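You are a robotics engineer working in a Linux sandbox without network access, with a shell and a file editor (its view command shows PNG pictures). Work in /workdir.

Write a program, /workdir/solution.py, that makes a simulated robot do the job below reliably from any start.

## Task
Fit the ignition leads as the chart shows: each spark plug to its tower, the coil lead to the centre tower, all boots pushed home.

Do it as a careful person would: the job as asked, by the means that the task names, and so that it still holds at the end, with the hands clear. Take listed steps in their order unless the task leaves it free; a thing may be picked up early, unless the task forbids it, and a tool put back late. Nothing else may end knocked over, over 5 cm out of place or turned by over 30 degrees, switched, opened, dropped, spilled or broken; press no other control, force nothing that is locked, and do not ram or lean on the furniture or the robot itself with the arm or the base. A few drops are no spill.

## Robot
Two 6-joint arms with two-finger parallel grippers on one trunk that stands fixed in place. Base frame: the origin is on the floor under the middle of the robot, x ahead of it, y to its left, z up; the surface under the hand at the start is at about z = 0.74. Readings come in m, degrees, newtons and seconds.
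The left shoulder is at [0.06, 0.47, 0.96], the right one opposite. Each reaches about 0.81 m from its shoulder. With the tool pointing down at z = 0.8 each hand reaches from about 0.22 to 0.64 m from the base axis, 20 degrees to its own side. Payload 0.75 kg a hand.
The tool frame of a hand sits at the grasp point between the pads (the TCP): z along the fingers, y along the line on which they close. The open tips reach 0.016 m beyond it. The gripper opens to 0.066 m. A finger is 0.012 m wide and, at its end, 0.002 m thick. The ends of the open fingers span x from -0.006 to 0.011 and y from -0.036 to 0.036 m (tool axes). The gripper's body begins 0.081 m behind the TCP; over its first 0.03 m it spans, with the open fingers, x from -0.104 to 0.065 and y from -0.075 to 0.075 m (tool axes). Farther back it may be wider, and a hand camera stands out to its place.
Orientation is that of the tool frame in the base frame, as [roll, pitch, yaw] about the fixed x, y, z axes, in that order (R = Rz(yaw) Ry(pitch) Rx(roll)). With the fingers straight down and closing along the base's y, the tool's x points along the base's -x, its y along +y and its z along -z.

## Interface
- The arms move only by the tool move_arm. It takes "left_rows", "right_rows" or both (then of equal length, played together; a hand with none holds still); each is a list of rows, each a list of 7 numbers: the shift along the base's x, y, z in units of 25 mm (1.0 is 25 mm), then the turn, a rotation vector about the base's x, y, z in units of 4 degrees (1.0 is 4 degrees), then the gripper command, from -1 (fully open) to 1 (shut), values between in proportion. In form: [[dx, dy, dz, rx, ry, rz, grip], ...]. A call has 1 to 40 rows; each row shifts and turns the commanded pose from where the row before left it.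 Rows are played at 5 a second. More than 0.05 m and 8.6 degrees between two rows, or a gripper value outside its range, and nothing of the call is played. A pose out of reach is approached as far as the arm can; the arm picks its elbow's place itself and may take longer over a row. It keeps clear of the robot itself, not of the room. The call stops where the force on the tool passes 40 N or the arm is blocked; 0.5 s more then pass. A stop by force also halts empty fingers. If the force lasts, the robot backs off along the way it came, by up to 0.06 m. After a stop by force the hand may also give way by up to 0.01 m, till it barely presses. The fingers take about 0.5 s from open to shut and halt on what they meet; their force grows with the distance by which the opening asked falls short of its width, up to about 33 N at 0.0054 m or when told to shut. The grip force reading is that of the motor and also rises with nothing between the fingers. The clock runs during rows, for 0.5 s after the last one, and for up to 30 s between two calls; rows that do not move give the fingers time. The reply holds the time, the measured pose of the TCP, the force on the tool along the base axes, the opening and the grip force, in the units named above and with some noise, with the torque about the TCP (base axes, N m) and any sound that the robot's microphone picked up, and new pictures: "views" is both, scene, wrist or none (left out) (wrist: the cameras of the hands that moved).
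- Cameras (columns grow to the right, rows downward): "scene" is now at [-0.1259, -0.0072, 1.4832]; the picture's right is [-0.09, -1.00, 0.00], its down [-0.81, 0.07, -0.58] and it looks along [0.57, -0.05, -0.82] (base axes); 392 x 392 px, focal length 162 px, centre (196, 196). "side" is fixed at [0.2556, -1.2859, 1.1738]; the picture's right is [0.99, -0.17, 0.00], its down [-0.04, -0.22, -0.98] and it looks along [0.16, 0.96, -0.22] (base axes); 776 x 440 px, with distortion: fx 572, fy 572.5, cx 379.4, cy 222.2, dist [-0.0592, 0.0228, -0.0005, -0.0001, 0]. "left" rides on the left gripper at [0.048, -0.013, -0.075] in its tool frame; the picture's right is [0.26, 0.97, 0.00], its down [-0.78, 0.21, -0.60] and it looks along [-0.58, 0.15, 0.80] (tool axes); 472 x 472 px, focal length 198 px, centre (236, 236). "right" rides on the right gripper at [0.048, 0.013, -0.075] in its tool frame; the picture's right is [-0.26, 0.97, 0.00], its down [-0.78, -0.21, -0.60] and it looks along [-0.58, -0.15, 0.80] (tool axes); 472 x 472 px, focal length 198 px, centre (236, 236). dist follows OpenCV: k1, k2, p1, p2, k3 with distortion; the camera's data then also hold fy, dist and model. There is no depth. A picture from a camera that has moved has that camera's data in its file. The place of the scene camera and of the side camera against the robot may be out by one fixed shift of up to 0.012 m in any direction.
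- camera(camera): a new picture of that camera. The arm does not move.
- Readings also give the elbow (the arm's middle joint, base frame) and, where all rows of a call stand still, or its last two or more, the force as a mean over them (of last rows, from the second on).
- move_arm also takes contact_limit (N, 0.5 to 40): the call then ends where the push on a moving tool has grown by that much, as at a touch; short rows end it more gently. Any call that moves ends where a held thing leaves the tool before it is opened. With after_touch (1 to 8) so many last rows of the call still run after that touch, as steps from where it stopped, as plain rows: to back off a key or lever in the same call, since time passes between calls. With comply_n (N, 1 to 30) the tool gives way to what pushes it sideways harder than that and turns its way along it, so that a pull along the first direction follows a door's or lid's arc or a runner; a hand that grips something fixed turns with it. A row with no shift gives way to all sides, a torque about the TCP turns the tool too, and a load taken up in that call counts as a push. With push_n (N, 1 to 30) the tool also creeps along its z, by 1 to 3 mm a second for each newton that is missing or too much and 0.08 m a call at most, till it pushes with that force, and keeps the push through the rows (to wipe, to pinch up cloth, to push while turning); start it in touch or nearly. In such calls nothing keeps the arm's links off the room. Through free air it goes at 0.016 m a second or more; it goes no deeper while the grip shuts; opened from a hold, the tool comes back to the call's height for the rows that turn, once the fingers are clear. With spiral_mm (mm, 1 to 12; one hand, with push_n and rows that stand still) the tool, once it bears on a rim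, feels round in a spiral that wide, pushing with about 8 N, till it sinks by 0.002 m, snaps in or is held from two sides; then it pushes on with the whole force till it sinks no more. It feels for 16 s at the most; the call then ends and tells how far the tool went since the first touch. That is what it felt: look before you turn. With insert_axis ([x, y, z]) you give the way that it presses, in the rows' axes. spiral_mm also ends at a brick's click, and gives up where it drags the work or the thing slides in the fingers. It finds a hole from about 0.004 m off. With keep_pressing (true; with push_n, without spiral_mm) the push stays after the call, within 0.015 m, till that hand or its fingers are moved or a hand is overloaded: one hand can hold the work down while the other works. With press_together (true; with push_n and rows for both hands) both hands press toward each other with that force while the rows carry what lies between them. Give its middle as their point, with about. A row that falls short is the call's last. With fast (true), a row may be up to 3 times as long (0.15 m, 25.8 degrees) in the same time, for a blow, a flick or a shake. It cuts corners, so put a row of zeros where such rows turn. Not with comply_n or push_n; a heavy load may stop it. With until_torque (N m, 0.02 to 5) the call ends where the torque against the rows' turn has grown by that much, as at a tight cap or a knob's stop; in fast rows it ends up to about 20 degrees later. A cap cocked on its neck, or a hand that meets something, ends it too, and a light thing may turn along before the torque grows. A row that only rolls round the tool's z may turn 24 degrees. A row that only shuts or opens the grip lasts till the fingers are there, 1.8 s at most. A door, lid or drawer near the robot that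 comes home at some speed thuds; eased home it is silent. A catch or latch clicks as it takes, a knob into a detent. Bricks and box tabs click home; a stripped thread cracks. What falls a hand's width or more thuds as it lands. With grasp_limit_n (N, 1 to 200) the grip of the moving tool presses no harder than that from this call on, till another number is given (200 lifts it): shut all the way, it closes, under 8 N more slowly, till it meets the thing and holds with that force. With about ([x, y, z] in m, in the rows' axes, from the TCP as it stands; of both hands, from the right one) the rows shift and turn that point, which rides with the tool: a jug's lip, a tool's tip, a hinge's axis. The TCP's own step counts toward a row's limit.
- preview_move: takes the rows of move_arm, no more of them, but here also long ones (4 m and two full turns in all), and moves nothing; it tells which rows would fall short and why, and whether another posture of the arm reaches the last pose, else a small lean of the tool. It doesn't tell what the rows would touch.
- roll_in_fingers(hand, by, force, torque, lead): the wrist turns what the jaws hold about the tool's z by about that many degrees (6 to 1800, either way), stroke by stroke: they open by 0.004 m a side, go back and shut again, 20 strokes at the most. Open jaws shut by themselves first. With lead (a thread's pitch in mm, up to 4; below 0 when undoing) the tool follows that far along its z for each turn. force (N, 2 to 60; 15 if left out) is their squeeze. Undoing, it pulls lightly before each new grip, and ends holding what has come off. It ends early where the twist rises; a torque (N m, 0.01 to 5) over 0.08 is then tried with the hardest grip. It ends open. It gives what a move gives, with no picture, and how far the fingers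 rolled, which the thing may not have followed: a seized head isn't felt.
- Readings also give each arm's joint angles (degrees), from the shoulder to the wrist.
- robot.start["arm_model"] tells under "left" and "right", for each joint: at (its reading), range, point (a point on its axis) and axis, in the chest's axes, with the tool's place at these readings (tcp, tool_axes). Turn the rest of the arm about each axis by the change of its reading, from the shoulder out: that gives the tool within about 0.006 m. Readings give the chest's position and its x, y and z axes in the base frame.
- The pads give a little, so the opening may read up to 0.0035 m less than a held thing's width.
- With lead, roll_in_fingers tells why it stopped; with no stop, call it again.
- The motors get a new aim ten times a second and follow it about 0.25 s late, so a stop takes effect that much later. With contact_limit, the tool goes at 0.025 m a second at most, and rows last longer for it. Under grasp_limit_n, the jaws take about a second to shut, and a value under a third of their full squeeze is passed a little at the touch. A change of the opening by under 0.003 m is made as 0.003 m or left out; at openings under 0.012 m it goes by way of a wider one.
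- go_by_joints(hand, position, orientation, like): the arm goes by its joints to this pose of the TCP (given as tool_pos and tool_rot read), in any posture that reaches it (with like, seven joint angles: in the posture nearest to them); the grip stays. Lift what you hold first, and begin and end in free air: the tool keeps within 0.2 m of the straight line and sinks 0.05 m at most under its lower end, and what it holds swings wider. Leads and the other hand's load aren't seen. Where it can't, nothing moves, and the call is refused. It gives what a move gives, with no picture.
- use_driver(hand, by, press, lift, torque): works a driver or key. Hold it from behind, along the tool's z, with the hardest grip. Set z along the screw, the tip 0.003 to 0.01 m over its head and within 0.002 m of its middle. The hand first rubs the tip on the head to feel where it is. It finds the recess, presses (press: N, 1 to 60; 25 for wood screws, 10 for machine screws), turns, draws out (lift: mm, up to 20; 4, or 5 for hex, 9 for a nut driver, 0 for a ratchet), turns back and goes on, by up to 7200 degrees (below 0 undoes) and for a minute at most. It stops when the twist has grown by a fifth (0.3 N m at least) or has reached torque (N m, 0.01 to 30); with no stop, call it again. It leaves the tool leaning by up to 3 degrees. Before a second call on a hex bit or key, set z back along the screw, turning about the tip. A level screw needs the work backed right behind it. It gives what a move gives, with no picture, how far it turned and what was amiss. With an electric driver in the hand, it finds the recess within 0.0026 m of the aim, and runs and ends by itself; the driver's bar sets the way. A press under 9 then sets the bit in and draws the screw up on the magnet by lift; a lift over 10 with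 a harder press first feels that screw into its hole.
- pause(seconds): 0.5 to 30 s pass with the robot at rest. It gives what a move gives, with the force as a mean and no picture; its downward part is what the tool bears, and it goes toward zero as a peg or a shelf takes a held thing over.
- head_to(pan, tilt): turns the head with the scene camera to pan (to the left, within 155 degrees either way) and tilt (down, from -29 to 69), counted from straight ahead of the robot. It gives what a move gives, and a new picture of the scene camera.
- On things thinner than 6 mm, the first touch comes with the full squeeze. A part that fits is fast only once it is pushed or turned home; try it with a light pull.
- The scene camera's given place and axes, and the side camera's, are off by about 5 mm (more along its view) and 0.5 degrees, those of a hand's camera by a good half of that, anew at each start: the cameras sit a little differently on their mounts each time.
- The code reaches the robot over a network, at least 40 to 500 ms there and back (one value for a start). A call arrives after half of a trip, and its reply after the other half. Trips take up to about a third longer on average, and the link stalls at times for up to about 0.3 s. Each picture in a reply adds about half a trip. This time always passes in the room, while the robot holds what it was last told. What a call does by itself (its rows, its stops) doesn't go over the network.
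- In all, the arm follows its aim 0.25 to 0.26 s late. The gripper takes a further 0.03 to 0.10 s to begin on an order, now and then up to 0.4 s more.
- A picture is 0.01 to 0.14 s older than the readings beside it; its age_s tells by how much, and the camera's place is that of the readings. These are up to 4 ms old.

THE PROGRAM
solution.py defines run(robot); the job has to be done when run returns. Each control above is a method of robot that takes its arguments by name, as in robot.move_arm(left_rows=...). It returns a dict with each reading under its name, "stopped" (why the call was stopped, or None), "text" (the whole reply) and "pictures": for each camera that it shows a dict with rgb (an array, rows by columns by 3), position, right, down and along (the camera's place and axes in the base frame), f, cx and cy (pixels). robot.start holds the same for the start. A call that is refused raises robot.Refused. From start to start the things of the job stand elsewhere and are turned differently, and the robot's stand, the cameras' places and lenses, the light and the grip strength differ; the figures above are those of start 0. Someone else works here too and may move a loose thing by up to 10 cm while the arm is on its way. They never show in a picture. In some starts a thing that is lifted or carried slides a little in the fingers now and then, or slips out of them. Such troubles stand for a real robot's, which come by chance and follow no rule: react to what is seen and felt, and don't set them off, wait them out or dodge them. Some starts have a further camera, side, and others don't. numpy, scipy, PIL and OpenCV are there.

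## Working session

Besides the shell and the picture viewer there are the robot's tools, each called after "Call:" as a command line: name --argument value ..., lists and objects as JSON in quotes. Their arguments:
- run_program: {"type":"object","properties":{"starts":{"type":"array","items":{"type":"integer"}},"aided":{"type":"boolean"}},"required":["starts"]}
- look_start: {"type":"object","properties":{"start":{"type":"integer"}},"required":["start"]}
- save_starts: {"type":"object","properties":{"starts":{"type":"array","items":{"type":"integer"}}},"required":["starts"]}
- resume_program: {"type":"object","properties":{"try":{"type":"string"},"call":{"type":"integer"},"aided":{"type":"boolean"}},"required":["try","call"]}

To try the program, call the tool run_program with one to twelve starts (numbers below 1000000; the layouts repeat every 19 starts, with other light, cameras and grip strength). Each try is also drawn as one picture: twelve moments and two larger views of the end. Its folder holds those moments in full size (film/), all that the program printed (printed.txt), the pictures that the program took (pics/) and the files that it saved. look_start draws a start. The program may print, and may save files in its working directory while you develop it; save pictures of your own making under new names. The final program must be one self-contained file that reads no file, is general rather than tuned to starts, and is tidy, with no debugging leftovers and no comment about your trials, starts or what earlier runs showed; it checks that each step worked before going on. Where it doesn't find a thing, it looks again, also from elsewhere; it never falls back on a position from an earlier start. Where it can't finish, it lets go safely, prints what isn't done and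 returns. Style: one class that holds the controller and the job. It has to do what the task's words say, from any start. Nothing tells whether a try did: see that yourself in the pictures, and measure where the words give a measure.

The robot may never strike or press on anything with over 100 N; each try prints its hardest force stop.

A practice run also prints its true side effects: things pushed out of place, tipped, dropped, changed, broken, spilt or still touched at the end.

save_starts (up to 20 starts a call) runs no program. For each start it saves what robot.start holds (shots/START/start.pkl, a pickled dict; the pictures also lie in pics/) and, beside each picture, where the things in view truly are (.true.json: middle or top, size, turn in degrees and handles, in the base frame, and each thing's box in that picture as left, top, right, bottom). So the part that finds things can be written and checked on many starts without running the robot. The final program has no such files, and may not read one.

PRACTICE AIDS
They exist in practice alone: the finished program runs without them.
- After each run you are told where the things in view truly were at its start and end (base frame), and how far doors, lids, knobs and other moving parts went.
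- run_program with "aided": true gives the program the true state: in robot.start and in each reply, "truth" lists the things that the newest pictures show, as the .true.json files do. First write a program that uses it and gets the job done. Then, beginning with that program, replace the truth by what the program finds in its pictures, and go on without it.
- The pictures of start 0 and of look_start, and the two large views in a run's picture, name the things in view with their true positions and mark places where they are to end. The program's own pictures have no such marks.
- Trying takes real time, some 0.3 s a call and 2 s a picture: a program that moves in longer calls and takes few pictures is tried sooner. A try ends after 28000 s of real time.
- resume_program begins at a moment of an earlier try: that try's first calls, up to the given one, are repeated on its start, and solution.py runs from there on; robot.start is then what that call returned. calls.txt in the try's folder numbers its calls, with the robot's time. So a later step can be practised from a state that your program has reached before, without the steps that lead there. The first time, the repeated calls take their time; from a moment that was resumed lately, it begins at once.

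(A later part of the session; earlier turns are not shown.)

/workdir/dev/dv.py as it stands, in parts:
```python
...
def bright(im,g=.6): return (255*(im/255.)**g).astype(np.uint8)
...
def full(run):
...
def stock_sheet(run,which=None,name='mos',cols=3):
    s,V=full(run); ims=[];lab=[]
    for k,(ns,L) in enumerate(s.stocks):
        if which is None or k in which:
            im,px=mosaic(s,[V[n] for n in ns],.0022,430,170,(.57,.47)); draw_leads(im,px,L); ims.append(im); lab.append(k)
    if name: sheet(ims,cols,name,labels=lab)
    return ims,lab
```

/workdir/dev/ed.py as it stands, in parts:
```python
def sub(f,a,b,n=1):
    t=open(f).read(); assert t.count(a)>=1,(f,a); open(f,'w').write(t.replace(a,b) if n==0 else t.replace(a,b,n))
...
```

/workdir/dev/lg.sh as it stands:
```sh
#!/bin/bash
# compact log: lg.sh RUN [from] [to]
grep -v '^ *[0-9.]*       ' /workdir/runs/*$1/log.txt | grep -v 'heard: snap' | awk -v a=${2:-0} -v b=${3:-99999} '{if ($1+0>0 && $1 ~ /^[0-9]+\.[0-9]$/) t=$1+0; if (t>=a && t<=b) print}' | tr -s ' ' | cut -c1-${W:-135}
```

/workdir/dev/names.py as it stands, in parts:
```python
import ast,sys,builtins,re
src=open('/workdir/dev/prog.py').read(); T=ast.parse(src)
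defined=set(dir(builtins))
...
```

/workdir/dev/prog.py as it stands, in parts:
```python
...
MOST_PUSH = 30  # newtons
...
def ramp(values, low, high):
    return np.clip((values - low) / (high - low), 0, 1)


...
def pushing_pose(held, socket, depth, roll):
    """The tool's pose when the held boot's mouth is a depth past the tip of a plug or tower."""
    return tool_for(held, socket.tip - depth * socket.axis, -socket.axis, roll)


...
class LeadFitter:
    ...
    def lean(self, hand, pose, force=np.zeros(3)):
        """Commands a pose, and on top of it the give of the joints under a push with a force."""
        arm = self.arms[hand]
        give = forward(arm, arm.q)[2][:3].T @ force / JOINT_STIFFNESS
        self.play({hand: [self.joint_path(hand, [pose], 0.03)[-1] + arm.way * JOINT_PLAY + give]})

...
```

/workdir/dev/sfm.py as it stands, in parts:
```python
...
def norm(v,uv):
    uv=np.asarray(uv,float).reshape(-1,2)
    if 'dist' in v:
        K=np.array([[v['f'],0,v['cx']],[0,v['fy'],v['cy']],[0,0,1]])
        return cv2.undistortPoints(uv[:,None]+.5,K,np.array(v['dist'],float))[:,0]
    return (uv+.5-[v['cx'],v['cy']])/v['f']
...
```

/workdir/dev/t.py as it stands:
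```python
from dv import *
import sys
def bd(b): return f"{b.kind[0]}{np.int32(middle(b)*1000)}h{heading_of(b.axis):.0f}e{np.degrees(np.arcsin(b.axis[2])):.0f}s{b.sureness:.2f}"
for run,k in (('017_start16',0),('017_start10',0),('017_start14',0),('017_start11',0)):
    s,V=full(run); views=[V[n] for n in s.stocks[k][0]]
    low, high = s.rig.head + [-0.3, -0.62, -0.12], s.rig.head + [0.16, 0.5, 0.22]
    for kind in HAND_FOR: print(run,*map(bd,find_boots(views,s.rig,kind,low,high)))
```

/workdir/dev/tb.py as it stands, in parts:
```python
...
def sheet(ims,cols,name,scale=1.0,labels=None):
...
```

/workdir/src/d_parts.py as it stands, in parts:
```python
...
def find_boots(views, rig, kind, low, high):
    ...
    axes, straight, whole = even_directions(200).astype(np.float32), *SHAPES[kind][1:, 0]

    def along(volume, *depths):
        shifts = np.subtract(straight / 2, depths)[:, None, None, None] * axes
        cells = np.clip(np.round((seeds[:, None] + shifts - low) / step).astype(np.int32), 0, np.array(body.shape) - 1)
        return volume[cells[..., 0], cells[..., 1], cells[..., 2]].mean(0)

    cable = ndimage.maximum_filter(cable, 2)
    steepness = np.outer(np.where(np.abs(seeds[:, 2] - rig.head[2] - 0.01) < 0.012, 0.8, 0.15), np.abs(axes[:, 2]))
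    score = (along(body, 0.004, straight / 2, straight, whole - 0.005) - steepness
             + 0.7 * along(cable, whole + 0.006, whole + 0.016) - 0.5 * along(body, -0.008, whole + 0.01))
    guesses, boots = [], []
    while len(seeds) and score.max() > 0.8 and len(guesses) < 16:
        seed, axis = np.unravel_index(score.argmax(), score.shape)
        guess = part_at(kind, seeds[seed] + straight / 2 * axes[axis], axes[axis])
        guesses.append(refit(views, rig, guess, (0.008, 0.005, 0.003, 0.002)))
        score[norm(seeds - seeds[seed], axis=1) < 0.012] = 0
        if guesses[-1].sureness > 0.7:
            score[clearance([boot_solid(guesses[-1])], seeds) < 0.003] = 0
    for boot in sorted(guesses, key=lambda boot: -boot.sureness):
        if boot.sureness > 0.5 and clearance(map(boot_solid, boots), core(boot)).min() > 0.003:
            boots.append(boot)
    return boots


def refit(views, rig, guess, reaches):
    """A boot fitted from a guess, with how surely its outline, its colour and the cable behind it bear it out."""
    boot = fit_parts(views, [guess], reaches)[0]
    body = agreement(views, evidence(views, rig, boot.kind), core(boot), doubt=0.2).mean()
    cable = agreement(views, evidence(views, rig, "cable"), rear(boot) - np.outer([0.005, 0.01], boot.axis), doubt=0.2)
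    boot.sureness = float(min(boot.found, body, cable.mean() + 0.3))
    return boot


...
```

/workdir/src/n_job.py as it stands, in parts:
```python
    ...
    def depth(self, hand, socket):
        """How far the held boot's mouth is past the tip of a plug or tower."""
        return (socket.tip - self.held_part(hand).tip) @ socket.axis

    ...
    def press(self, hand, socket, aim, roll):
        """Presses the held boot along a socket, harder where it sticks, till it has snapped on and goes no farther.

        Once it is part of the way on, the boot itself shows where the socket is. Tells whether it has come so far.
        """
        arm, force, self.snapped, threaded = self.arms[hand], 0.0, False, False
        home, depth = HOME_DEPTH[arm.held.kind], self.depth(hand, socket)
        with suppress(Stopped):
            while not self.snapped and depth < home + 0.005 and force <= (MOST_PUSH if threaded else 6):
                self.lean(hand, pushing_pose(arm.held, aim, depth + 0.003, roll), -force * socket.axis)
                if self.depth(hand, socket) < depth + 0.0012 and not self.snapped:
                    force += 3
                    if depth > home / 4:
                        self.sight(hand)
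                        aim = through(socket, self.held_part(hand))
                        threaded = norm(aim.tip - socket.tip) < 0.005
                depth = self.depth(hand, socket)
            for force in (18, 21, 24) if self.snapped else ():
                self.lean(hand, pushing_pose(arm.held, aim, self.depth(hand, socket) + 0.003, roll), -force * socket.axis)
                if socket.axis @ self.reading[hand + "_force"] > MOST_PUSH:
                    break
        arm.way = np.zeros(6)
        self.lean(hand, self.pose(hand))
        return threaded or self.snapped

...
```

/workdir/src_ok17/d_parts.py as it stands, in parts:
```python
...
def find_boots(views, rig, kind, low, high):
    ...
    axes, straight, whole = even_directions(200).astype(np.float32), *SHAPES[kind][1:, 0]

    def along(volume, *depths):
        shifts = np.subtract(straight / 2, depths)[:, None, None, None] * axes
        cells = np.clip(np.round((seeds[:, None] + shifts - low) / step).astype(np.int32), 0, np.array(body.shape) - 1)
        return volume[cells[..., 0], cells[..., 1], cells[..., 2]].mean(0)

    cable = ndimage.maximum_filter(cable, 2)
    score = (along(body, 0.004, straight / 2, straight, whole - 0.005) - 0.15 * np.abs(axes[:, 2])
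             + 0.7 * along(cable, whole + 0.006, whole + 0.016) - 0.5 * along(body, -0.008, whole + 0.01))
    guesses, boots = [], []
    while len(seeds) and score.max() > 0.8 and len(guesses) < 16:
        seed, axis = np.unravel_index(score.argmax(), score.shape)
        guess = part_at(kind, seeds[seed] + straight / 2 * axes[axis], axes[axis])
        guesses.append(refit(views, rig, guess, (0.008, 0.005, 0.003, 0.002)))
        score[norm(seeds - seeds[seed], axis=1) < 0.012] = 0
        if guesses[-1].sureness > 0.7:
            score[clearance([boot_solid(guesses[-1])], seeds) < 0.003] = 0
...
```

```bash
cd /workdir && python3 - <<'EOF'
import sys; sys.path.insert(0,'/workdir/dev')
from ed import *
f='src/d_parts.py'
sub(f,'''    steepness = np.outer(np.where(np.abs(seeds[:, 2] - rig.head[2] - 0.01) < 0.012, 0.8, 0.15), np.abs(axes[:, 2]))
    score = (along(body, 0.004, straight / 2, straight, whole - 0.005) - steepness
''','''    score = (along(body, 0.004, straight / 2, straight, whole - 0.005) - 0.15 * np.abs(axes[:, 2])
''')
sub(f,'len(guesses) < 16','len(guesses) < 24')
sub(f,'''        score[norm(seeds - seeds[seed], axis=1) < 0.012] = 0
''','''        score[np.ix_(norm(seeds - seeds[seed], axis=1) < 0.012, axes @ axes[axis] > 0.7)] = 0
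''')
sub(f,'''    """A boot fitted from a guess, with how surely its outline, its colour and the cable behind it bear it out."""
''','''    """A boot fitted from a guess, with how surely its outline, its colour and the cable behind it bear it out.

    One that stands steeply on the bench is doubted.
    """
''')
sub(f,'''    boot.sureness = float(min(boot.found, body, cable.mean() + 0.3))
''','''    standing = ramp(abs(boot.axis[2]), 0.35, 0.6) * (-0.01 < boot.tip[2] - rig.head[2] < 0.03)
    boot.sureness = float(min(boot.found, body, cable.mean() + 0.3, 1 - 0.4 * standing))
''')
f='src/n_job.py'
sub(f,'''            for force in (18, 21, 24) if self.snapped else ():
                self.lean(hand, pushing_pose(arm.held, aim, self.depth(hand, socket) + 0.003, roll), -force * socket.axis)
                if socket.axis @ self.reading[hand + "_force"] > MOST_PUSH:
                    break
''','''            while self.snapped and max(force, socket.axis @ self.reading[hand + "_force"]) < MOST_PUSH + 2:
                force = max(force, 9) + 3
                self.lean(hand, pushing_pose(arm.held, aim, depth + 0.002, roll), -force * socket.axis)
''')
EOF
dev/build.sh x4.py; cd dev; time python3 t.py | tr -s ' '
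```

```text
017_start16 b[355 252 746]h89e-1s0.95 b[414 178 747]h96e-1s0.95 b[479 399 746]h87e0s0.95 b[330 369 747]h87e1s0.93
017_start16 r[ 318 -362 747]h-174e1s0.97 r[ 300 -173 748]h-93e-0s0.94 r[ 354 -291 747]h-88e-3s0.93 r[212 -18 725]h-151e-19s0.82 r[ 482 -361 746]h-76e-6s0.82 r[ 462 -351 763]h155e10s0.54
017_start10 b[336 367 745]h87e-0s0.92 b[432 353 744]h97e-1s0.91 b[385 260 745]h74e-0s0.86 b[350 266 745]h90e-2s0.81
017_start10 r[ 371 -324 749]h178e2s0.97 r[ 311 -177 749]h-93e1s0.95 r[ 356 -278 750]h-86e-2s0.95 r[ 412 -266 750]h-70e4s0.93 r[198 -51 701]h-152e-30s0.63
017_start14 b[409 355 748]h93e-1s0.94 b[298 304 748]h91e0s0.93 b[357 265 767]h96e6s0.77 b[351 268 748]h90e-2s0.76 b[345 262 766]h96e-0s0.51
017_start14 r[ 358 -372 748]h-174e0s0.97 r[ 361 -275 748]h-80e-9s0.97 r[ 452 -186 749]h-88e4s0.96 r[ 410 -273 749]h-88e-1s0.95 r[ 305 -238 749]h-90e1s0.94
017_start11 b[276 327 747]h121e-2s0.94 b[320 433 746]h88e0s0.94 b[366 428 745]h101e1s0.93 b[387 243 752]h71e-1s0.92
017_start11 r[ 358 -373 749]h-179e1s0.97 r[ 453 -185 748]h-74e-0s0.95 r[ 302 -112 749]h-92e0s0.95 r[ 466 -107 748]h-78e-1s0.95 r[ 312 -294 749]h-93e-2s0.93
real	0m21.962s
user	0m22.545s
sys	0m0.921s
```

Call:
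run_program --starts '[20,22,25,26,27,28,31,34,36,37]'

```text
start 20: the program ran to its end; ended at 843 s after 622 calls; force stops 0; side effects: none; picture: runs/018_start20/film.png
truly, at the start (base frame, m): plug lead middle [0.321, 0.064, 0.745]; plug boot middle [0.333, 0.334, 0.749], turned -3.0 degrees; tower boot middle [0.308, -0.197, 0.75], turned 177.0 degrees; plug lead middle [0.339, -0.025, 0.745]; plug boot middle [0.357, 0.244, 0.749], turned -4.0 degrees; tower boot middle [0.321, -0.286, 0.75], turned 176.0 degrees; plug lead middle [0.388, 0.074, 0.745]; plug boot middle [0.397, 0.344, 0.749], turned -2.0 degrees; tower boot middle [0.378, -0.187, 0.75], turned 178.0 degrees; plug lead middle [0.468, -0.026, 0.745]; plug boot middle [0.457, 0.244, 0.749], turned 2.0 degrees; tower boot middle [0.479, -0.288, 0.75], turned -178.0 degrees; coil lead middle [0.417, -0.394, 0.753]; tower boot middle [0.314, -0.348, 0.75], turned 88.0 degrees
truly, at the end (base frame, m): plug lead middle [0.369, -0.16, 0.909]; plug boot middle [0.455, -0.06, 0.818], turned -105.0 degrees; tower boot middle [0.518, -0.243, 0.882], turned -149.0 degrees; plug lead middle [0.369, -0.096, 0.891]; plug boot middle [0.457, 0.03, 0.817], turned -136.0 degrees; tower boot middle [0.517, -0.197, 0.882], turned -168.0 degrees; plug lead middle [0.375, -0.065, 0.863]; plug boot middle [0.457, 0.12, 0.817], turned -137.0 degrees; tower boot middle [0.484, -0.243, 0.849], turned -138.0 degrees; plug lead middle [0.402, 0.001, 0.842]; plug boot middle [0.457, 0.21, 0.817], turned -137.0 degrees; tower boot middle [0.484, -0.196, 0.849], turned -133.0 degrees; coil lead middle [0.447, -0.296, 0.837]; tower boot middle [0.501, -0.22, 0.866], turned 151.0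 degrees
All leads are fitted and home.

start 22: the program did not end by itself; ended at 632 s after 390 calls; force stops 1, the hardest at 40 N; side effects: none; picture: runs/018_start22/film.png
truly, at the start (base frame, m): plug lead middle [0.311, 0.06, 0.745]; plug boot middle [0.308, 0.33, 0.749], turned 0.0 degrees; tower boot middle [0.313, -0.202, 0.75], turned -180.0 degrees; plug lead middle [0.345, -0.019, 0.745]; plug boot middle [0.357, 0.251, 0.749], turned -3.0 degrees; tower boot middle [0.333, -0.281, 0.75], turned 177.0 degrees; plug lead middle [0.442, 0.073, 0.749]; plug boot middle [0.445, 0.343, 0.749], turned -180.0 degrees; tower boot middle [0.439, -0.188, 0.751], turned 18.0 degrees; plug lead middle [0.486, -0.047, 0.75]; plug boot middle [0.432, 0.218, 0.75], turned -162.0 degrees; tower boot middle [0.537, -0.304, 0.75], turned -172.0 degrees; coil lead middle [0.424, -0.39, 0.753]; tower boot middle [0.333, -0.341, 0.75], turned 94.0 degrees
truly, at the end (base frame, m): plug lead middle [0.311, 0.06, 0.745]; plug boot middle [0.308, 0.33, 0.749], turned 0.0 degrees; tower boot middle [0.313, -0.202, 0.75], turned -180.0 degrees; plug lead middle [0.342, -0.019, 0.745]; plug boot middle [0.329, 0.249, 0.749], turned 11.0 degrees; tower boot middle [0.333, -0.281, 0.75], turned 177.0 degrees; plug lead middle [0.395, -0.003, 0.855]; plug boot middle [0.456, 0.21, 0.817], turned 43.0 degrees; tower boot middle [0.484, -0.196, 0.849], turned 30.0 degrees; plug lead middle [0.383, -0.064, 0.88]; plug boot middle [0.457, 0.12, 0.817], turned 78.0 degrees; tower boot middle [0.485, -0.243, 0.849], turned -82.0 degrees; coil lead middle [0.424, -0.39, 0.753]; tower boot middle [0.333, -0.341, 0.75], turned 94.0 degrees
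Setback: stopped in row 12 (left hand): the force on the tool passed i
Setback: something bars the way of the left hand

start 25: the program did not end by itself; ended at 908 s after 532 calls; force stops 0; side effects: none; picture: runs/018_start25/film.png
truly, at the start (base frame, m): plug lead middle [0.311, 0.089, 0.745]; plug boot middle [0.304, 0.359, 0.749], turned 1.0 degrees; tower boot middle [0.317, -0.173, 0.75], turned -179.0 degrees; plug lead middle [0.362, -0.03, 0.745]; plug boot middle [0.36, 0.24, 0.749], turned 0.0 degrees; tower boot middle [0.364, -0.292, 0.75], turned -180.0 degrees; plug lead middle [0.462, -0.049, 0.745]; plug boot middle [0.457, 0.221, 0.749], turned 1.0 degrees; tower boot middle [0.466, -0.311, 0.75], turned -179.0 degrees; plug lead middle [0.399, 0.11, 0.745]; plug boot middle [0.374, 0.379, 0.749], turned 5.0 degrees; tower boot middle [0.424, -0.151, 0.75], turned -175.0 degrees; coil lead middle [0.427, -0.407, 0.753]; tower boot middle [0.321, -0.379, 0.75], turned 96.0 degrees
truly, at the end (base frame, m): plug lead middle [0.311, 0.089, 0.745]; plug boot middle [0.304, 0.359, 0.749], turned 1.0 degrees; tower boot middle [0.315, -0.173, 0.75], turned -179.0 degrees; plug lead middle [0.375, -0.064, 0.867]; plug boot middle [0.457, 0.12, 0.817], turned -137.0 degrees; tower boot middle [0.484, -0.243, 0.849], turned -145.0 degrees; plug lead middle [0.371, -0.092, 0.899]; plug boot middle [0.457, 0.03, 0.817], turned -130.0 degrees; tower boot middle [0.518, -0.197, 0.882], turned -178.0 degrees; plug lead middle [0.421, 0.003, 0.848]; plug boot middle [0.457, 0.21, 0.817], turned -82.0 degrees; tower boot middle [0.484, -0.196, 0.849], turned 105.0 degrees; coil lead middle [0.448, -0.295, 0.838];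 tower boot middle [0.501, -0.22, 0.866], turned 156.0 degrees

start 26: the program ran to its end; ended at 747 s after 567 calls; force stops 0; side effects: none; picture: runs/018_start26/film.png
truly, at the start (base frame, m): plug lead middle [0.323, 0.09, 0.745]; plug boot middle [0.331, 0.36, 0.749], turned -2.0 degrees; tower boot middle [0.316, -0.172, 0.75], turned 178.0 degrees; plug lead middle [0.347, -0.022, 0.745]; plug boot middle [0.352, 0.248, 0.749], turned -1.0 degrees; tower boot middle [0.341, -0.284, 0.75], turned 179.0 degrees; plug lead middle [0.382, 0.065, 0.745]; plug boot middle [0.379, 0.335, 0.749], turned 1.0 degrees; tower boot middle [0.384, -0.197, 0.75], turned -179.0 degrees; plug lead middle [0.414, -0.058, 0.745]; plug boot middle [0.412, 0.212, 0.749], turned 0.0 degrees; tower boot middle [0.416, -0.32, 0.75], turned -180.0 degrees; coil lead middle [0.445, -0.413, 0.754]; tower boot middle [0.355, -0.376, 0.75], turned 85.0 degrees
truly, at the end (base frame, m): plug lead middle [0.372, -0.161, 0.912]; plug boot middle [0.457, -0.06, 0.817], turned -109.0 degrees; tower boot middle [0.518, -0.244, 0.883], turned -156.0 degrees; plug lead middle [0.369, -0.096, 0.893]; plug boot middle [0.457, 0.03, 0.817], turned -119.0 degrees; tower boot middle [0.517, -0.197, 0.882], turned -169.0 degrees; plug lead middle [0.374, -0.065, 0.864]; plug boot middle [0.457, 0.12, 0.817], turned -135.0 degrees; tower boot middle [0.484, -0.243, 0.849], turned -149.0 degrees; plug lead middle [0.395, 0.001, 0.847]; plug boot middle [0.457, 0.21, 0.817], turned -135.0 degrees; tower boot middle [0.484, -0.196, 0.849], turned -150.0 degrees; coil lead middle [0.447, -0.296, 0.839]; tower boot middle [0.501, -0.22, 0.866], turned 151.0 degrees
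All leads are fitted and home.

start 27: the program ran to its end; ended at 1015 s after 693 calls; force stops 0; side effects: none; picture: runs/018_start27/film.png
truly, at the start (base frame, m): plug lead middle [0.316, 0.043, 0.745]; plug boot middle [0.314, 0.313, 0.749], turned 0.0 degrees; tower boot middle [0.317, -0.219, 0.75], turned -180.0 degrees; plug lead middle [0.466, 0.069, 0.745]; plug boot middle [0.485, 0.339, 0.749], turned -4.0 degrees; tower boot middle [0.447, -0.192, 0.75], turned 176.0 degrees; plug lead middle [0.387, 0.069, 0.745]; plug boot middle [0.381, 0.339, 0.749], turned 1.0 degrees; tower boot middle [0.392, -0.193, 0.75], turned -179.0 degrees; plug lead middle [0.424, -0.034, 0.745]; plug boot middle [0.419, 0.236, 0.749], turned 1.0 degrees; tower boot middle [0.429, -0.296, 0.75], turned -179.0 degrees; coil lead middle [0.431, -0.397, 0.753]; tower boot middle [0.344, -0.349, 0.75], turned 89.0 degrees
truly, at the end (base frame, m): plug lead middle [0.371, -0.161, 0.911]; plug boot middle [0.457, -0.06, 0.817], turned -111.0 degrees; tower boot middle [0.518, -0.244, 0.883], turned -149.0 degrees; plug lead middle [0.371, -0.098, 0.893]; plug boot middle [0.457, 0.03, 0.817], turned -130.0 degrees; tower boot middle [0.518, -0.197, 0.882], turned -148.0 degrees; plug lead middle [0.396, 0.0, 0.847]; plug boot middle [0.456, 0.21, 0.817], turned -134.0 degrees; tower boot middle [0.484, -0.196, 0.849], turned -150.0 degrees; plug lead middle [0.374, -0.063, 0.864]; plug boot middle [0.457, 0.12, 0.817], turned -136.0 degrees; tower boot middle [0.484, -0.243, 0.849], turned -175.0 degrees; coil lead middle [0.447, -0.294, 0.835]; tower boot middle [0.501, -0.221, 0.866], turned 153.0 degrees
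All leads are fitted and home.

start 28: the program ran to its end; ended at 1137 s after 761 calls; force stops 0; side effects: none; picture: runs/018_start28/film.png
truly, at the start (base frame, m): plug lead middle [0.316, 0.123, 0.745]; plug boot middle [0.308, 0.393, 0.749], turned 1.0 degrees; tower boot middle [0.322, -0.139, 0.75], turned -179.0 degrees; plug lead middle [0.352, -0.01, 0.745]; plug boot middle [0.343, 0.26, 0.749], turned 2.0 degrees; tower boot middle [0.361, -0.272, 0.75], turned -178.0 degrees; plug lead middle [0.364, 0.098, 0.745]; plug boot middle [0.353, 0.368, 0.749], turned 2.0 degrees; tower boot middle [0.374, -0.164, 0.75], turned -178.0 degrees; plug lead middle [0.468, -0.055, 0.745]; plug boot middle [0.458, 0.215, 0.749], turned 2.0 degrees; tower boot middle [0.479, -0.317, 0.75], turned -178.0 degrees; coil lead middle [0.447, -0.403, 0.753]; tower boot middle [0.375, -0.357, 0.75], turned 90.0 degrees
truly, at the end (base frame, m): plug lead middle [0.37, -0.159, 0.909]; plug boot middle [0.457, -0.06, 0.817], turned -109.0 degrees; tower boot middle [0.518, -0.243, 0.882], turned -150.0 degrees; plug lead middle [0.369, -0.097, 0.891]; plug boot middle [0.457, 0.03, 0.817], turned -119.0 degrees; tower boot middle [0.518, -0.197, 0.882], turned -149.0 degrees; plug lead middle [0.401, 0.002, 0.846]; plug boot middle [0.457, 0.21, 0.817], turned -137.0 degrees; tower boot middle [0.483, -0.196, 0.849], turned -129.0 degrees; plug lead middle [0.385, -0.051, 0.856]; plug boot middle [0.457, 0.12, 0.817], turned -81.0 degrees; tower boot middle [0.485, -0.243, 0.85], turned 106.0 degrees; coil lead middle [0.448, -0.29, 0.835]; tower boot middle [0.5, -0.221, 0.866], turned 152.0 degrees
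Setback: stopped in row 6 (left hand): the held thing left the tool; t
Setback: a black boot is no longer where it was seen
All leads are fitted and home.

start 31: the program ran to its end; ended at 875 s after 594 calls; force stops 0; side effects: none; picture: runs/018_start31/film.png
truly, at the start (base frame, m): plug lead middle [0.308, 0.056, 0.745]; plug boot middle [0.309, 0.326, 0.749], turned 0.0 degrees; tower boot middle [0.306, -0.206, 0.75], turned 180.0 degrees; plug lead middle [0.332, -0.026, 0.745]; plug boot middle [0.348, 0.243, 0.749], turned -3.0 degrees; tower boot middle [0.316, -0.288, 0.75], turned 177.0 degrees; plug lead middle [0.466, 0.078, 0.745]; plug boot middle [0.492, 0.347, 0.749], turned -7.0 degrees; tower boot middle [0.44, -0.183, 0.75], turned 174.0 degrees; plug lead middle [0.403, 0.035, 0.745]; plug boot middle [0.418, 0.304, 0.749], turned -3.0 degrees; tower boot middle [0.389, -0.227, 0.75], turned 177.0 degrees; coil lead middle [0.42, -0.392, 0.753]; tower boot middle [0.32, -0.348, 0.75], turned 95.0 degrees
truly, at the end (base frame, m): plug lead middle [0.37, -0.159, 0.909]; plug boot middle [0.457, -0.06, 0.817], turned -109.0 degrees; tower boot middle [0.518, -0.243, 0.882], turned -151.0 degrees; plug lead middle [0.369, -0.096, 0.891]; plug boot middle [0.457, 0.03, 0.817], turned -136.0 degrees; tower boot middle [0.518, -0.197, 0.882], turned -163.0 degrees; plug lead middle [0.402, 0.0, 0.845]; plug boot middle [0.457, 0.21, 0.817], turned -137.0 degrees; tower boot middle [0.484, -0.196, 0.849], turned -128.0 degrees; plug lead middle [0.374, -0.063, 0.863]; plug boot middle [0.457, 0.12, 0.817], turned -135.0 degrees; tower boot middle [0.484, -0.243, 0.849], turned 176.0 degrees; coil lead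 middle [0.447, -0.294, 0.835]; tower boot middle [0.501, -0.22, 0.866], turned 151.0 degrees
All leads are fitted and home.

start 34: the program ran to its end; ended at 1660 s after 806 calls; force stops 0; side effects: ig lead a on the floor; ig lead b on the floor; picture: runs/018_start34/film.png
truly, at the start (base frame, m): plug lead middle [0.316, 0.052, 0.745]; plug boot middle [0.313, 0.322, 0.749], turned 0.0 degrees; tower boot middle [0.318, -0.21, 0.75], turned -180.0 degrees; plug lead middle [0.354, -0.013, 0.745]; plug boot middle [0.354, 0.257, 0.749], turned 0.0 degrees; tower boot middle [0.354, -0.275, 0.75], turned -180.0 degrees; plug lead middle [0.406, 0.083, 0.745]; plug boot middle [0.388, 0.351, 0.749], turned 7.0 degrees; tower boot middle [0.372, -0.174, 0.75], turned 163.0 degrees; plug lead middle [0.459, -0.037, 0.745]; plug boot middle [0.449, 0.233, 0.749], turned 2.0 degrees; tower boot middle [0.469, -0.299, 0.75], turned -179.0 degrees; coil lead middle [0.413, -0.383, 0.753]; tower boot middle [0.313, -0.327, 0.75], turned 85.0 degrees
truly, at the end (base frame, m): plug lead middle [0.371, -0.092, 0.9]; plug boot middle [0.457, 0.03, 0.817], turned -136.0 degrees; tower boot middle [0.518, -0.197, 0.882], turned 176.0 degrees; plug lead middle [0.373, -0.063, 0.867]; plug boot middle [0.457, 0.12, 0.817], turned -135.0 degrees; tower boot middle [0.484, -0.243, 0.849], turned -150.0 degrees; plug lead middle [0.398, -0.002, 0.856]; plug boot middle [0.457, 0.21, 0.817], turned -134.0 degrees; tower boot middle [0.484, -0.196, 0.85], turned 147.0 degrees; plug lead middle [0.278, 0.173, 0.008]; plug boot middle [0.385, -0.053, 0.009], turned -12.0 degrees; tower boot middle [0.087, 0.347, 0.011], turned 52.0 degrees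; coil lead middle [0.446, -0.295, 0.835]; tower boot middle [0.5, -0.221, 0.866], turned 149.0 degrees
Setback: nothing that is seen can be taken for the lead of plug 4
Setback: nothing that is seen can be taken for the lead of plug 4
Setback: nothing that is seen can be taken for the lead of plug 4
Setback: nothing that is seen can be taken for the lead of plug 4
Setback: nothing that is seen can be taken for the lead of plug 4
Setback: nothing that is seen can be taken for the lead of plug 4
Setback: nothing that is seen can be taken for the lead of plug 4
Setback: nothing that is seen can be taken for the lead of plug 4
Setback: nothing that is seen can be taken for the lead of plug 4
Setback: nothing that is seen can be taken for the lead of plug 4
Setback: nothing that is seen can be taken for the lead of plug 4
Setback: nothing that is seen can be taken for the lead of plug 4
Not fitted: the lead of plug 4.

start 36: the program ran to its end; ended at 1002 s after 716 calls; force stops 0; side effects: none; picture: runs/018_start36/film.png
truly, at the start (base frame, m): plug lead middle [0.433, 0.149, 0.747]; plug boot middle [0.404, 0.418, 0.749], turned 5.0 degrees; tower boot middle [0.472, -0.11, 0.751], turned -178.0 degrees; plug lead middle [0.318, -0.026, 0.745]; plug boot middle [0.333, 0.244, 0.749], turned -4.0 degrees; tower boot middle [0.321, -0.288, 0.75], turned -176.0 degrees; plug lead middle [0.377, 0.059, 0.745]; plug boot middle [0.353, 0.328, 0.749], turned 8.0 degrees; tower boot middle [0.379, -0.202, 0.75], turned -178.0 degrees; plug lead middle [0.449, 0.001, 0.745]; plug boot middle [0.458, 0.271, 0.749], turned -2.0 degrees; tower boot middle [0.439, -0.261, 0.75], turned 179.0 degrees; coil lead middle [0.421, -0.41, 0.754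]; tower boot middle [0.308, -0.381, 0.75], turned 86.0 degrees
truly, at the end (base frame, m): plug lead middle [0.395, 0.004, 0.845]; plug boot middle [0.456, 0.209, 0.817], turned -135.0 degrees; tower boot middle [0.484, -0.196, 0.849], turned 164.0 degrees; plug lead middle [0.369, -0.16, 0.908]; plug boot middle [0.457, -0.06, 0.817], turned -109.0 degrees; tower boot middle [0.518, -0.244, 0.883], turned -163.0 degrees; plug lead middle [0.37, -0.097, 0.89]; plug boot middle [0.457, 0.03, 0.817], turned -124.0 degrees; tower boot middle [0.518, -0.197, 0.882], turned -149.0 degrees; plug lead middle [0.394, -0.058, 0.851]; plug boot middle [0.457, 0.12, 0.817], turned -81.0 degrees; tower boot middle [0.485, -0.243, 0.849], turned 106.0 degrees; coil lead middle [0.448, -0.299, 0.841]; tower boot middle [0.501, -0.22, 0.866], turned 151.0 degrees
Setback: a red boot is no longer where it was seen
Setback: a black boot is no longer where it was seen
All leads are fitted and home.

start 37: the program ran to its end; ended at 1080 s after 714 calls; force stops 0; side effects: none; picture: runs/018_start37/film.png
truly, at the start (base frame, m): plug lead middle [0.322, 0.052, 0.745]; plug boot middle [0.322, 0.322, 0.749], turned 0.0 degrees; tower boot middle [0.322, -0.21, 0.75], turned -180.0 degrees; plug lead middle [0.36, -0.034, 0.745]; plug boot middle [0.358, 0.236, 0.749], turned 0.0 degrees; tower boot middle [0.362, -0.296, 0.75], turned -180.0 degrees; plug lead middle [0.425, 0.1, 0.745]; plug boot middle [0.403, 0.369, 0.749], turned 5.0 degrees; tower boot middle [0.446, -0.162, 0.75], turned -175.0 degrees; plug lead middle [0.469, -0.018, 0.745]; plug boot middle [0.442, 0.251, 0.749], turned 6.0 degrees; tower boot middle [0.495, -0.278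, 0.75], turned -174.0 degrees; coil lead middle [0.429, -0.41, 0.753]; tower boot middle [0.322, -0.384, 0.75], turned 94.0 degrees
truly, at the end (base frame, m): plug lead middle [0.369, -0.16, 0.907]; plug boot middle [0.457, -0.06, 0.817], turned -108.0 degrees; tower boot middle [0.518, -0.243, 0.882], turned -151.0 degrees; plug lead middle [0.37, -0.097, 0.89]; plug boot middle [0.457, 0.03, 0.817], turned -136.0 degrees; tower boot middle [0.517, -0.197, 0.882], turned -177.0 degrees; plug lead middle [0.416, 0.005, 0.833]; plug boot middle [0.457, 0.21, 0.817], turned -154.0 degrees; tower boot middle [0.484, -0.196, 0.849], turned -172.0 degrees; plug lead middle [0.374, -0.063, 0.862]; plug boot middle [0.457, 0.12, 0.817], turned -136.0 degrees; tower boot middle [0.484, -0.243, 0.849], turned -177.0 degrees; coil lead middle [0.447, -0.296, 0.836]; tower boot middle [0.501, -0.22, 0.866], turned 158.0 degrees
Setback: the two boots are not of one lead
All leads are fitted and home.
```

```bash
cd /workdir; for r in 22 25; do echo == $r; ls runs/018_start$r; tail -n 5 runs/018_start$r/log.txt | tr -s ' ' | cut -c1-200; tail -n 4 runs/018_start$r/calls.txt | cut -c1-200; tail -n 3 runs/018_start$r/printed.txt| cut -c1-200; done; free -m; cat /sys/fs/cgroup/memory.max 2>/dev/null
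```

```text
== 22
calls.txt
film
film.png
log.txt
pics
printed.txt
solution.py
 601.1 pick l at [339 232 771] err [4.4 -4.6 6.4] [-0.8 -1.4 -0.4] F [ 3. -6. 17.] op 0.0307
 602.3 pick l at [339 233 768] err [4.8 -5.5 7.1] [-1.3 -1.3 -0.6] F [ 4. -8. 23.] op 0.0307
 603.4 pick l at [338 235 768] err [3.8 -4.1 7.1] [-0.9 -1. -0.5] F [ 6. -11. 27.] op 0.0307
 604.5 pick l at [337 236 768] err [3.1 -3.0 6.2] [-0.5 -0.8 -0.4] F [ 6. -11. 34.] op 0.0307
PRINT Setback: something bars the way of the left hand
387 627.7 s move_arm
388 628.6 s move_arm
389 630.6 s move_arm
390 631.5 s move_arm
Setback: stopped in row 12 (left hand): the force on the tool passed i
Setback: something bars the way of the left hand
== 25
calls.txt
film
film.png
log.txt
pics
printed.txt
solution.py
 875.2 lean 27N mouth [16.2 -0.3 0.5] F [-31. -2. -3.] op 0.0187
 876.4 lean 30N mouth [16.5 -0.2 0.4] F [-33. -1. 0.] op 0.0187
 877.6 lean 0N mouth [16.1 -0.4 0.0] F [-1. -2. 5.] op 0.0187
 877.6 PRESS right from -6 to 16.1 on True snapped True 11:6 11:9 12:12 15:15 !
 880.9 release r at [509 -246 918] err [1.6 2.7 -0.2] [ 0.2 0. -0.2] F [-1. -1. -4.] op 0.0277
529 903.1 s move_arm
530 904.1 s move_arm
531 906.4 s move_arm
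532 907.5 s move_arm
               total        used        free      shared  buff/cache   available
Mem:            3984         341        3487          13         390        3643
Swap:              0           0           0
```

```bash
cd /workdir && W=125 dev/lg.sh 018_start34 | grep -v "held \|PUSH\|SIGHT\|PRESS.*snapped True" | head -60
```

```text
 84.5 STOCK 0 cpu 13s views 24 - 35
 84.5 plan b[450 245 748]h93e-1s0.95 None
 84.5 plan r[478 -298 753]h-87e1s0.94 None
 84.5 plan drag b[450 245 748]h93e-1s0.95 (np.float64(2.6), 'b[450 245 748]h93e-1s0.95') 1s
 84.5 DRAG b[450 245 748]h93e-1s0.95 -> [382 208 751]
 84.5 PICK left b[450 245 748]h93e-1s0.95 cost 2.6 slant 145 head -87 roll 0 front 0.448
 158.3 STOCK 1 cpu 13s views 38 - 49
 158.3 plan b[382 207 749]h96e-1s0.96 2.9
 158.3 plan r[493 -321 754]h-88e2s0.94 None
 158.3 plan drag r[493 -321 754]h-88e2s0.94 (np.float64(0.6), 'r[493 -321 754]h-88e2s0.94') 1s
 158.3 DRAG r[493 -321 754]h-88e2s0.94 -> [394 -293 752]
 158.3 PICK right r[493 -321 754]h-88e2s0.94 cost 0.6 slant 95 head -88 roll 8 front 0.485
 233.1 STOCK 2 cpu 12s views 52 - 63
 233.1 plan b[387 362 748]h98e-0s0.96 1.2
 233.1 plan r[379 -173 752]h-107e1s0.90 5.8
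 233.1 plan drag r[379 -173 752]h-107e1s0.90 (np.float64(3.4), 'r[379 -173 752]h-107e1s0.90') 1s
 233.1 DRAG r[379 -173 752]h-107e1s0.90 -> [382 -168 752]
 233.1 PICK right r[379 -173 752]h-107e1s0.90 cost 3.4 slant 75 head -107 roll -8 front 0.393
 309.2 STOCK 3 cpu 12s views 66 - 77
 309.2 plan b[381 243 750]h103e5s0.95 2.2
 309.2 plan r[390 -295 754]h-98e4s0.86 7.8
 309.2 plan drag r[390 -295 754]h-98e4s0.86 (np.float64(2.9), 'c[396 -239 751]h-94e4s0.00') 1s
 309.2 DRAG r[390 -295 754]h-98e4s0.86 -> [394 -291 752]
 309.2 PICK right c[396 -239 751]h-94e4s0.00 cost 2.9 slant 75 head -94 roll 0 front 0.397
 384.9 STOCK 4 cpu 12s views 80 - 91
 384.9 plan b[381 246 751]h101e5s0.95 3.3
 384.9 plan r[394 -294 753]h-90e0s0.87 5.3
 384.9 plan drag r[394 -294 753]h-90e0s0.87 (np.float64(3.1), 'c[395 -238 751]h-90e4s0.00') 1s
 384.9 DRAG r[394 -294 753]h-90e0s0.87 -> [394 -293 752]
 384.9 PICK right c[395 -238 751]h-90e4s0.00 cost 3.1 slant 75 head -90 roll 8 front 0.388
 460.4 STOCK 5 cpu 12s views 94 - 105
 460.4 plan b[387 362 748]h98e0s0.96 1.3
 460.4 plan r[375 -173 754]h-102e4s0.93 4.6
 460.4 plan drag r[375 -173 754]h-102e4s0.93 (np.float64(3.3), 'r[375 -173 754]h-102e4s0.93') 1s
 460.4 FIT the lead of plug 1
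 460.4 PICK left b[387 362 748]h98e0s0.96 cost 1.3 slant 60 head 98 roll 0 front 0.392
 460.4 PICK right r[375 -173 754]h-102e4s0.93 cost 4.6 slant 53 head -89 roll 7 front 0.371
 511.5 TUG 448 -> 479 [-5. -1. 0.] [ 4. 9. -3.]
 644.8 STOCK 6 cpu 12s views 129 - 140
 644.8 plan b[374 114 765]h-91e45s0.77 None
 644.8 plan r[592 467 429]h53e-34GUESS None
 644.8 plan drag b[374 114 765]h-91e45s0.77 (np.float64(2.0), 'b[374 114 765]h-91e45s0.77') 11s
 644.8 DRAG b[374 114 765]h-91e45s0.77 -> [374 402 751]
 644.8 PICK left b[374 114 765]h-91e45s0.77 cost 2.0 slant 105 head 89 roll -0 front 0.295
 711.5 [reply] None ['heard: thud, thud, thud']
 735.5 STOCK 7 cpu 10s views 143 - 154
 735.5 plan b[354 267 749]h91e-1s0.96 1.3
 735.5 plan r[340 -270 753]h-110e3s0.92 0.8
 735.5 FIT the lead of plug 2
 735.5 PICK left b[354 267 749]h91e-1s0.96 cost 1.3 slant 75 head 91 roll 0 front 0.315
 735.5 PICK right r[340 -270 753]h-110e3s0.92 cost 0.8 slant 65 head -110 roll 0 front 0.315
 784.6 TUG 461 -> 489 [-3. -4. 0.] [1. 6. 1.]
 922.2 STOCK 8 cpu 9s views 184 - 195
 922.2 plan b[313 332 749]h92e0s0.95 1.1
 922.2 plan r[326 -210 753]h-90e2s0.94 1.4
 922.2 FIT the lead of plug 3
 922.2 PICK left b[313 332 749]h92e0s0.95 cost 1.1 slant 55 head 92 roll 0 front 0.262
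 922.2 PICK right r[326 -210 753]h-90e2s0.94 cost 1.4 slant 60 head -90 roll 0 front 0.262
 970.7 TUG 458 -> 488 [ 3. -7. -4.] [ 4. 8. -2.]
1107.5 STOCK 9 cpu 9s views 221 - 232
```

```bash
cd /workdir && cat > dev/t.py <<'EOF'
from dv import *
stock_sheet('018_start34',which=range(0,8),name='a',cols=2)
EOF
cd dev && python3 t.py; grep -A5 "STOCK [56]" ../runs/018_start34/log.txt | tr -s ' ' | cut -c1-110
```

```text
 460.4 STOCK 5 cpu 12s views 94 - 105
 1 b[387 362 748]h98e0s0.96 r[375 -173 754]h-102e4s0.93
 2 b[384 247 749]h96e1s0.95 r[393 -294 754]h-95e5s0.90
 1 b[313 332 748]h92e0s0.94 r[326 -210 753]h-91e4s0.94
 1 b[355 268 749]h90e-2s0.92 r[363 -275 753]h-85e-6s0.92
 2 c[540 -356 782]h1e-0F r[318 -321 752]h176e0s0.97
--
 644.8 STOCK 6 cpu 12s views 129 - 140
 1 b[354 267 749]h91e-1s0.97 r[340 -270 753]h-111e4s0.92
 1 b[313 332 748]h92e-0s0.95 r[326 -210 753]h-90e3s0.94
 2 c[540 -356 782]h1e-0F r[318 -321 752]h175e0s0.97
 40 b[374 114 765]h-91e45s0.77 r[592 467 429]h53e-34GUESS
 40 b[372 118 763]h90e-44GUESS r[409 -310 765]h-154e-18s0.75
```

View /workdir/v/a.png

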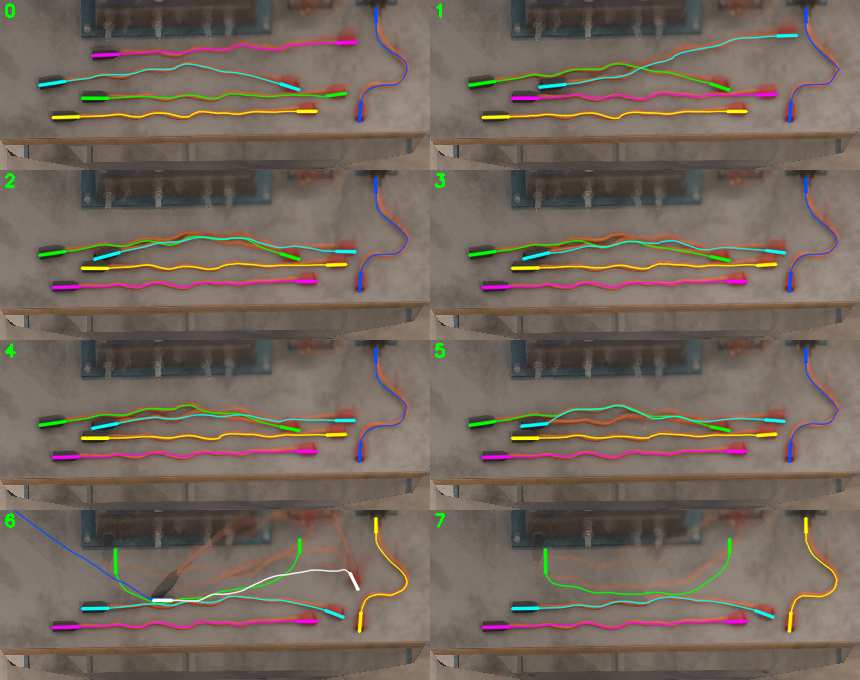

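```bash
cd /workdir && awk '$1>=644 && $1<=716' runs/018_start34/log.txt | tr -s ' ' | cut -c1-100 | tail -n 9; cat > dev/t.py <<'EOF'
from dv import *
s,V=full('018_start34')
ims=[bright(V[n].rgb,.8) for n in (135,136,137,141,142)]+[f[2] for f in s.data['films'] if 500<f[0]<640][:1]
sheet([cv2.resize(i,(400,400)) for i in ims],3,'a')
EOF
cd dev && python3 t.py
```

```text
 684.1 pick l at [372 135 793] err [-0.2 -0.8 -1.1] [-0.2 0.1 -0.1] F [-5. 4. 1.] op 0.0309
 685.5 pick l at [373 132 786] err [0.7 0.3 1.7] [-0.1 0.1 0.1] F [-5. 3. 4.] op 0.0309
 686.8 pick l at [373 128 777] err [0.5 -0.7 -0.4] [-0.1 -0.5 -0.3] F [-4. 3. 3.] op 0.0309
 688.1 pick l at [373 126 774] err [0.1 -0.3 0.5] [0.2 0. 0.2] F [-4. 4. 4.] op 0.0309
 689.7 held left [2.3 -0.0 8.6] slant 105 0.0178
 698.5 picked l at [373 390 791] err [-1.2 -3.2 4.2] [ 1.3 2.1 -0.6] F [ 5. -0. -4.] op 0.0178
 701.1 picked l at [371 392 763] err [-1.5 1.9 1.1] [-0.1 0.2 -0.2] F [-1. 3. 10.] op 0.0178
 705.1 release l at [375 403 807] err [1.7 0.3 -0.1] [ 0.1 -0. -0.2] F [-0. -1. -5.] op 0.025
 711.5 [reply] None ['heard: thud, thud, thud']
```

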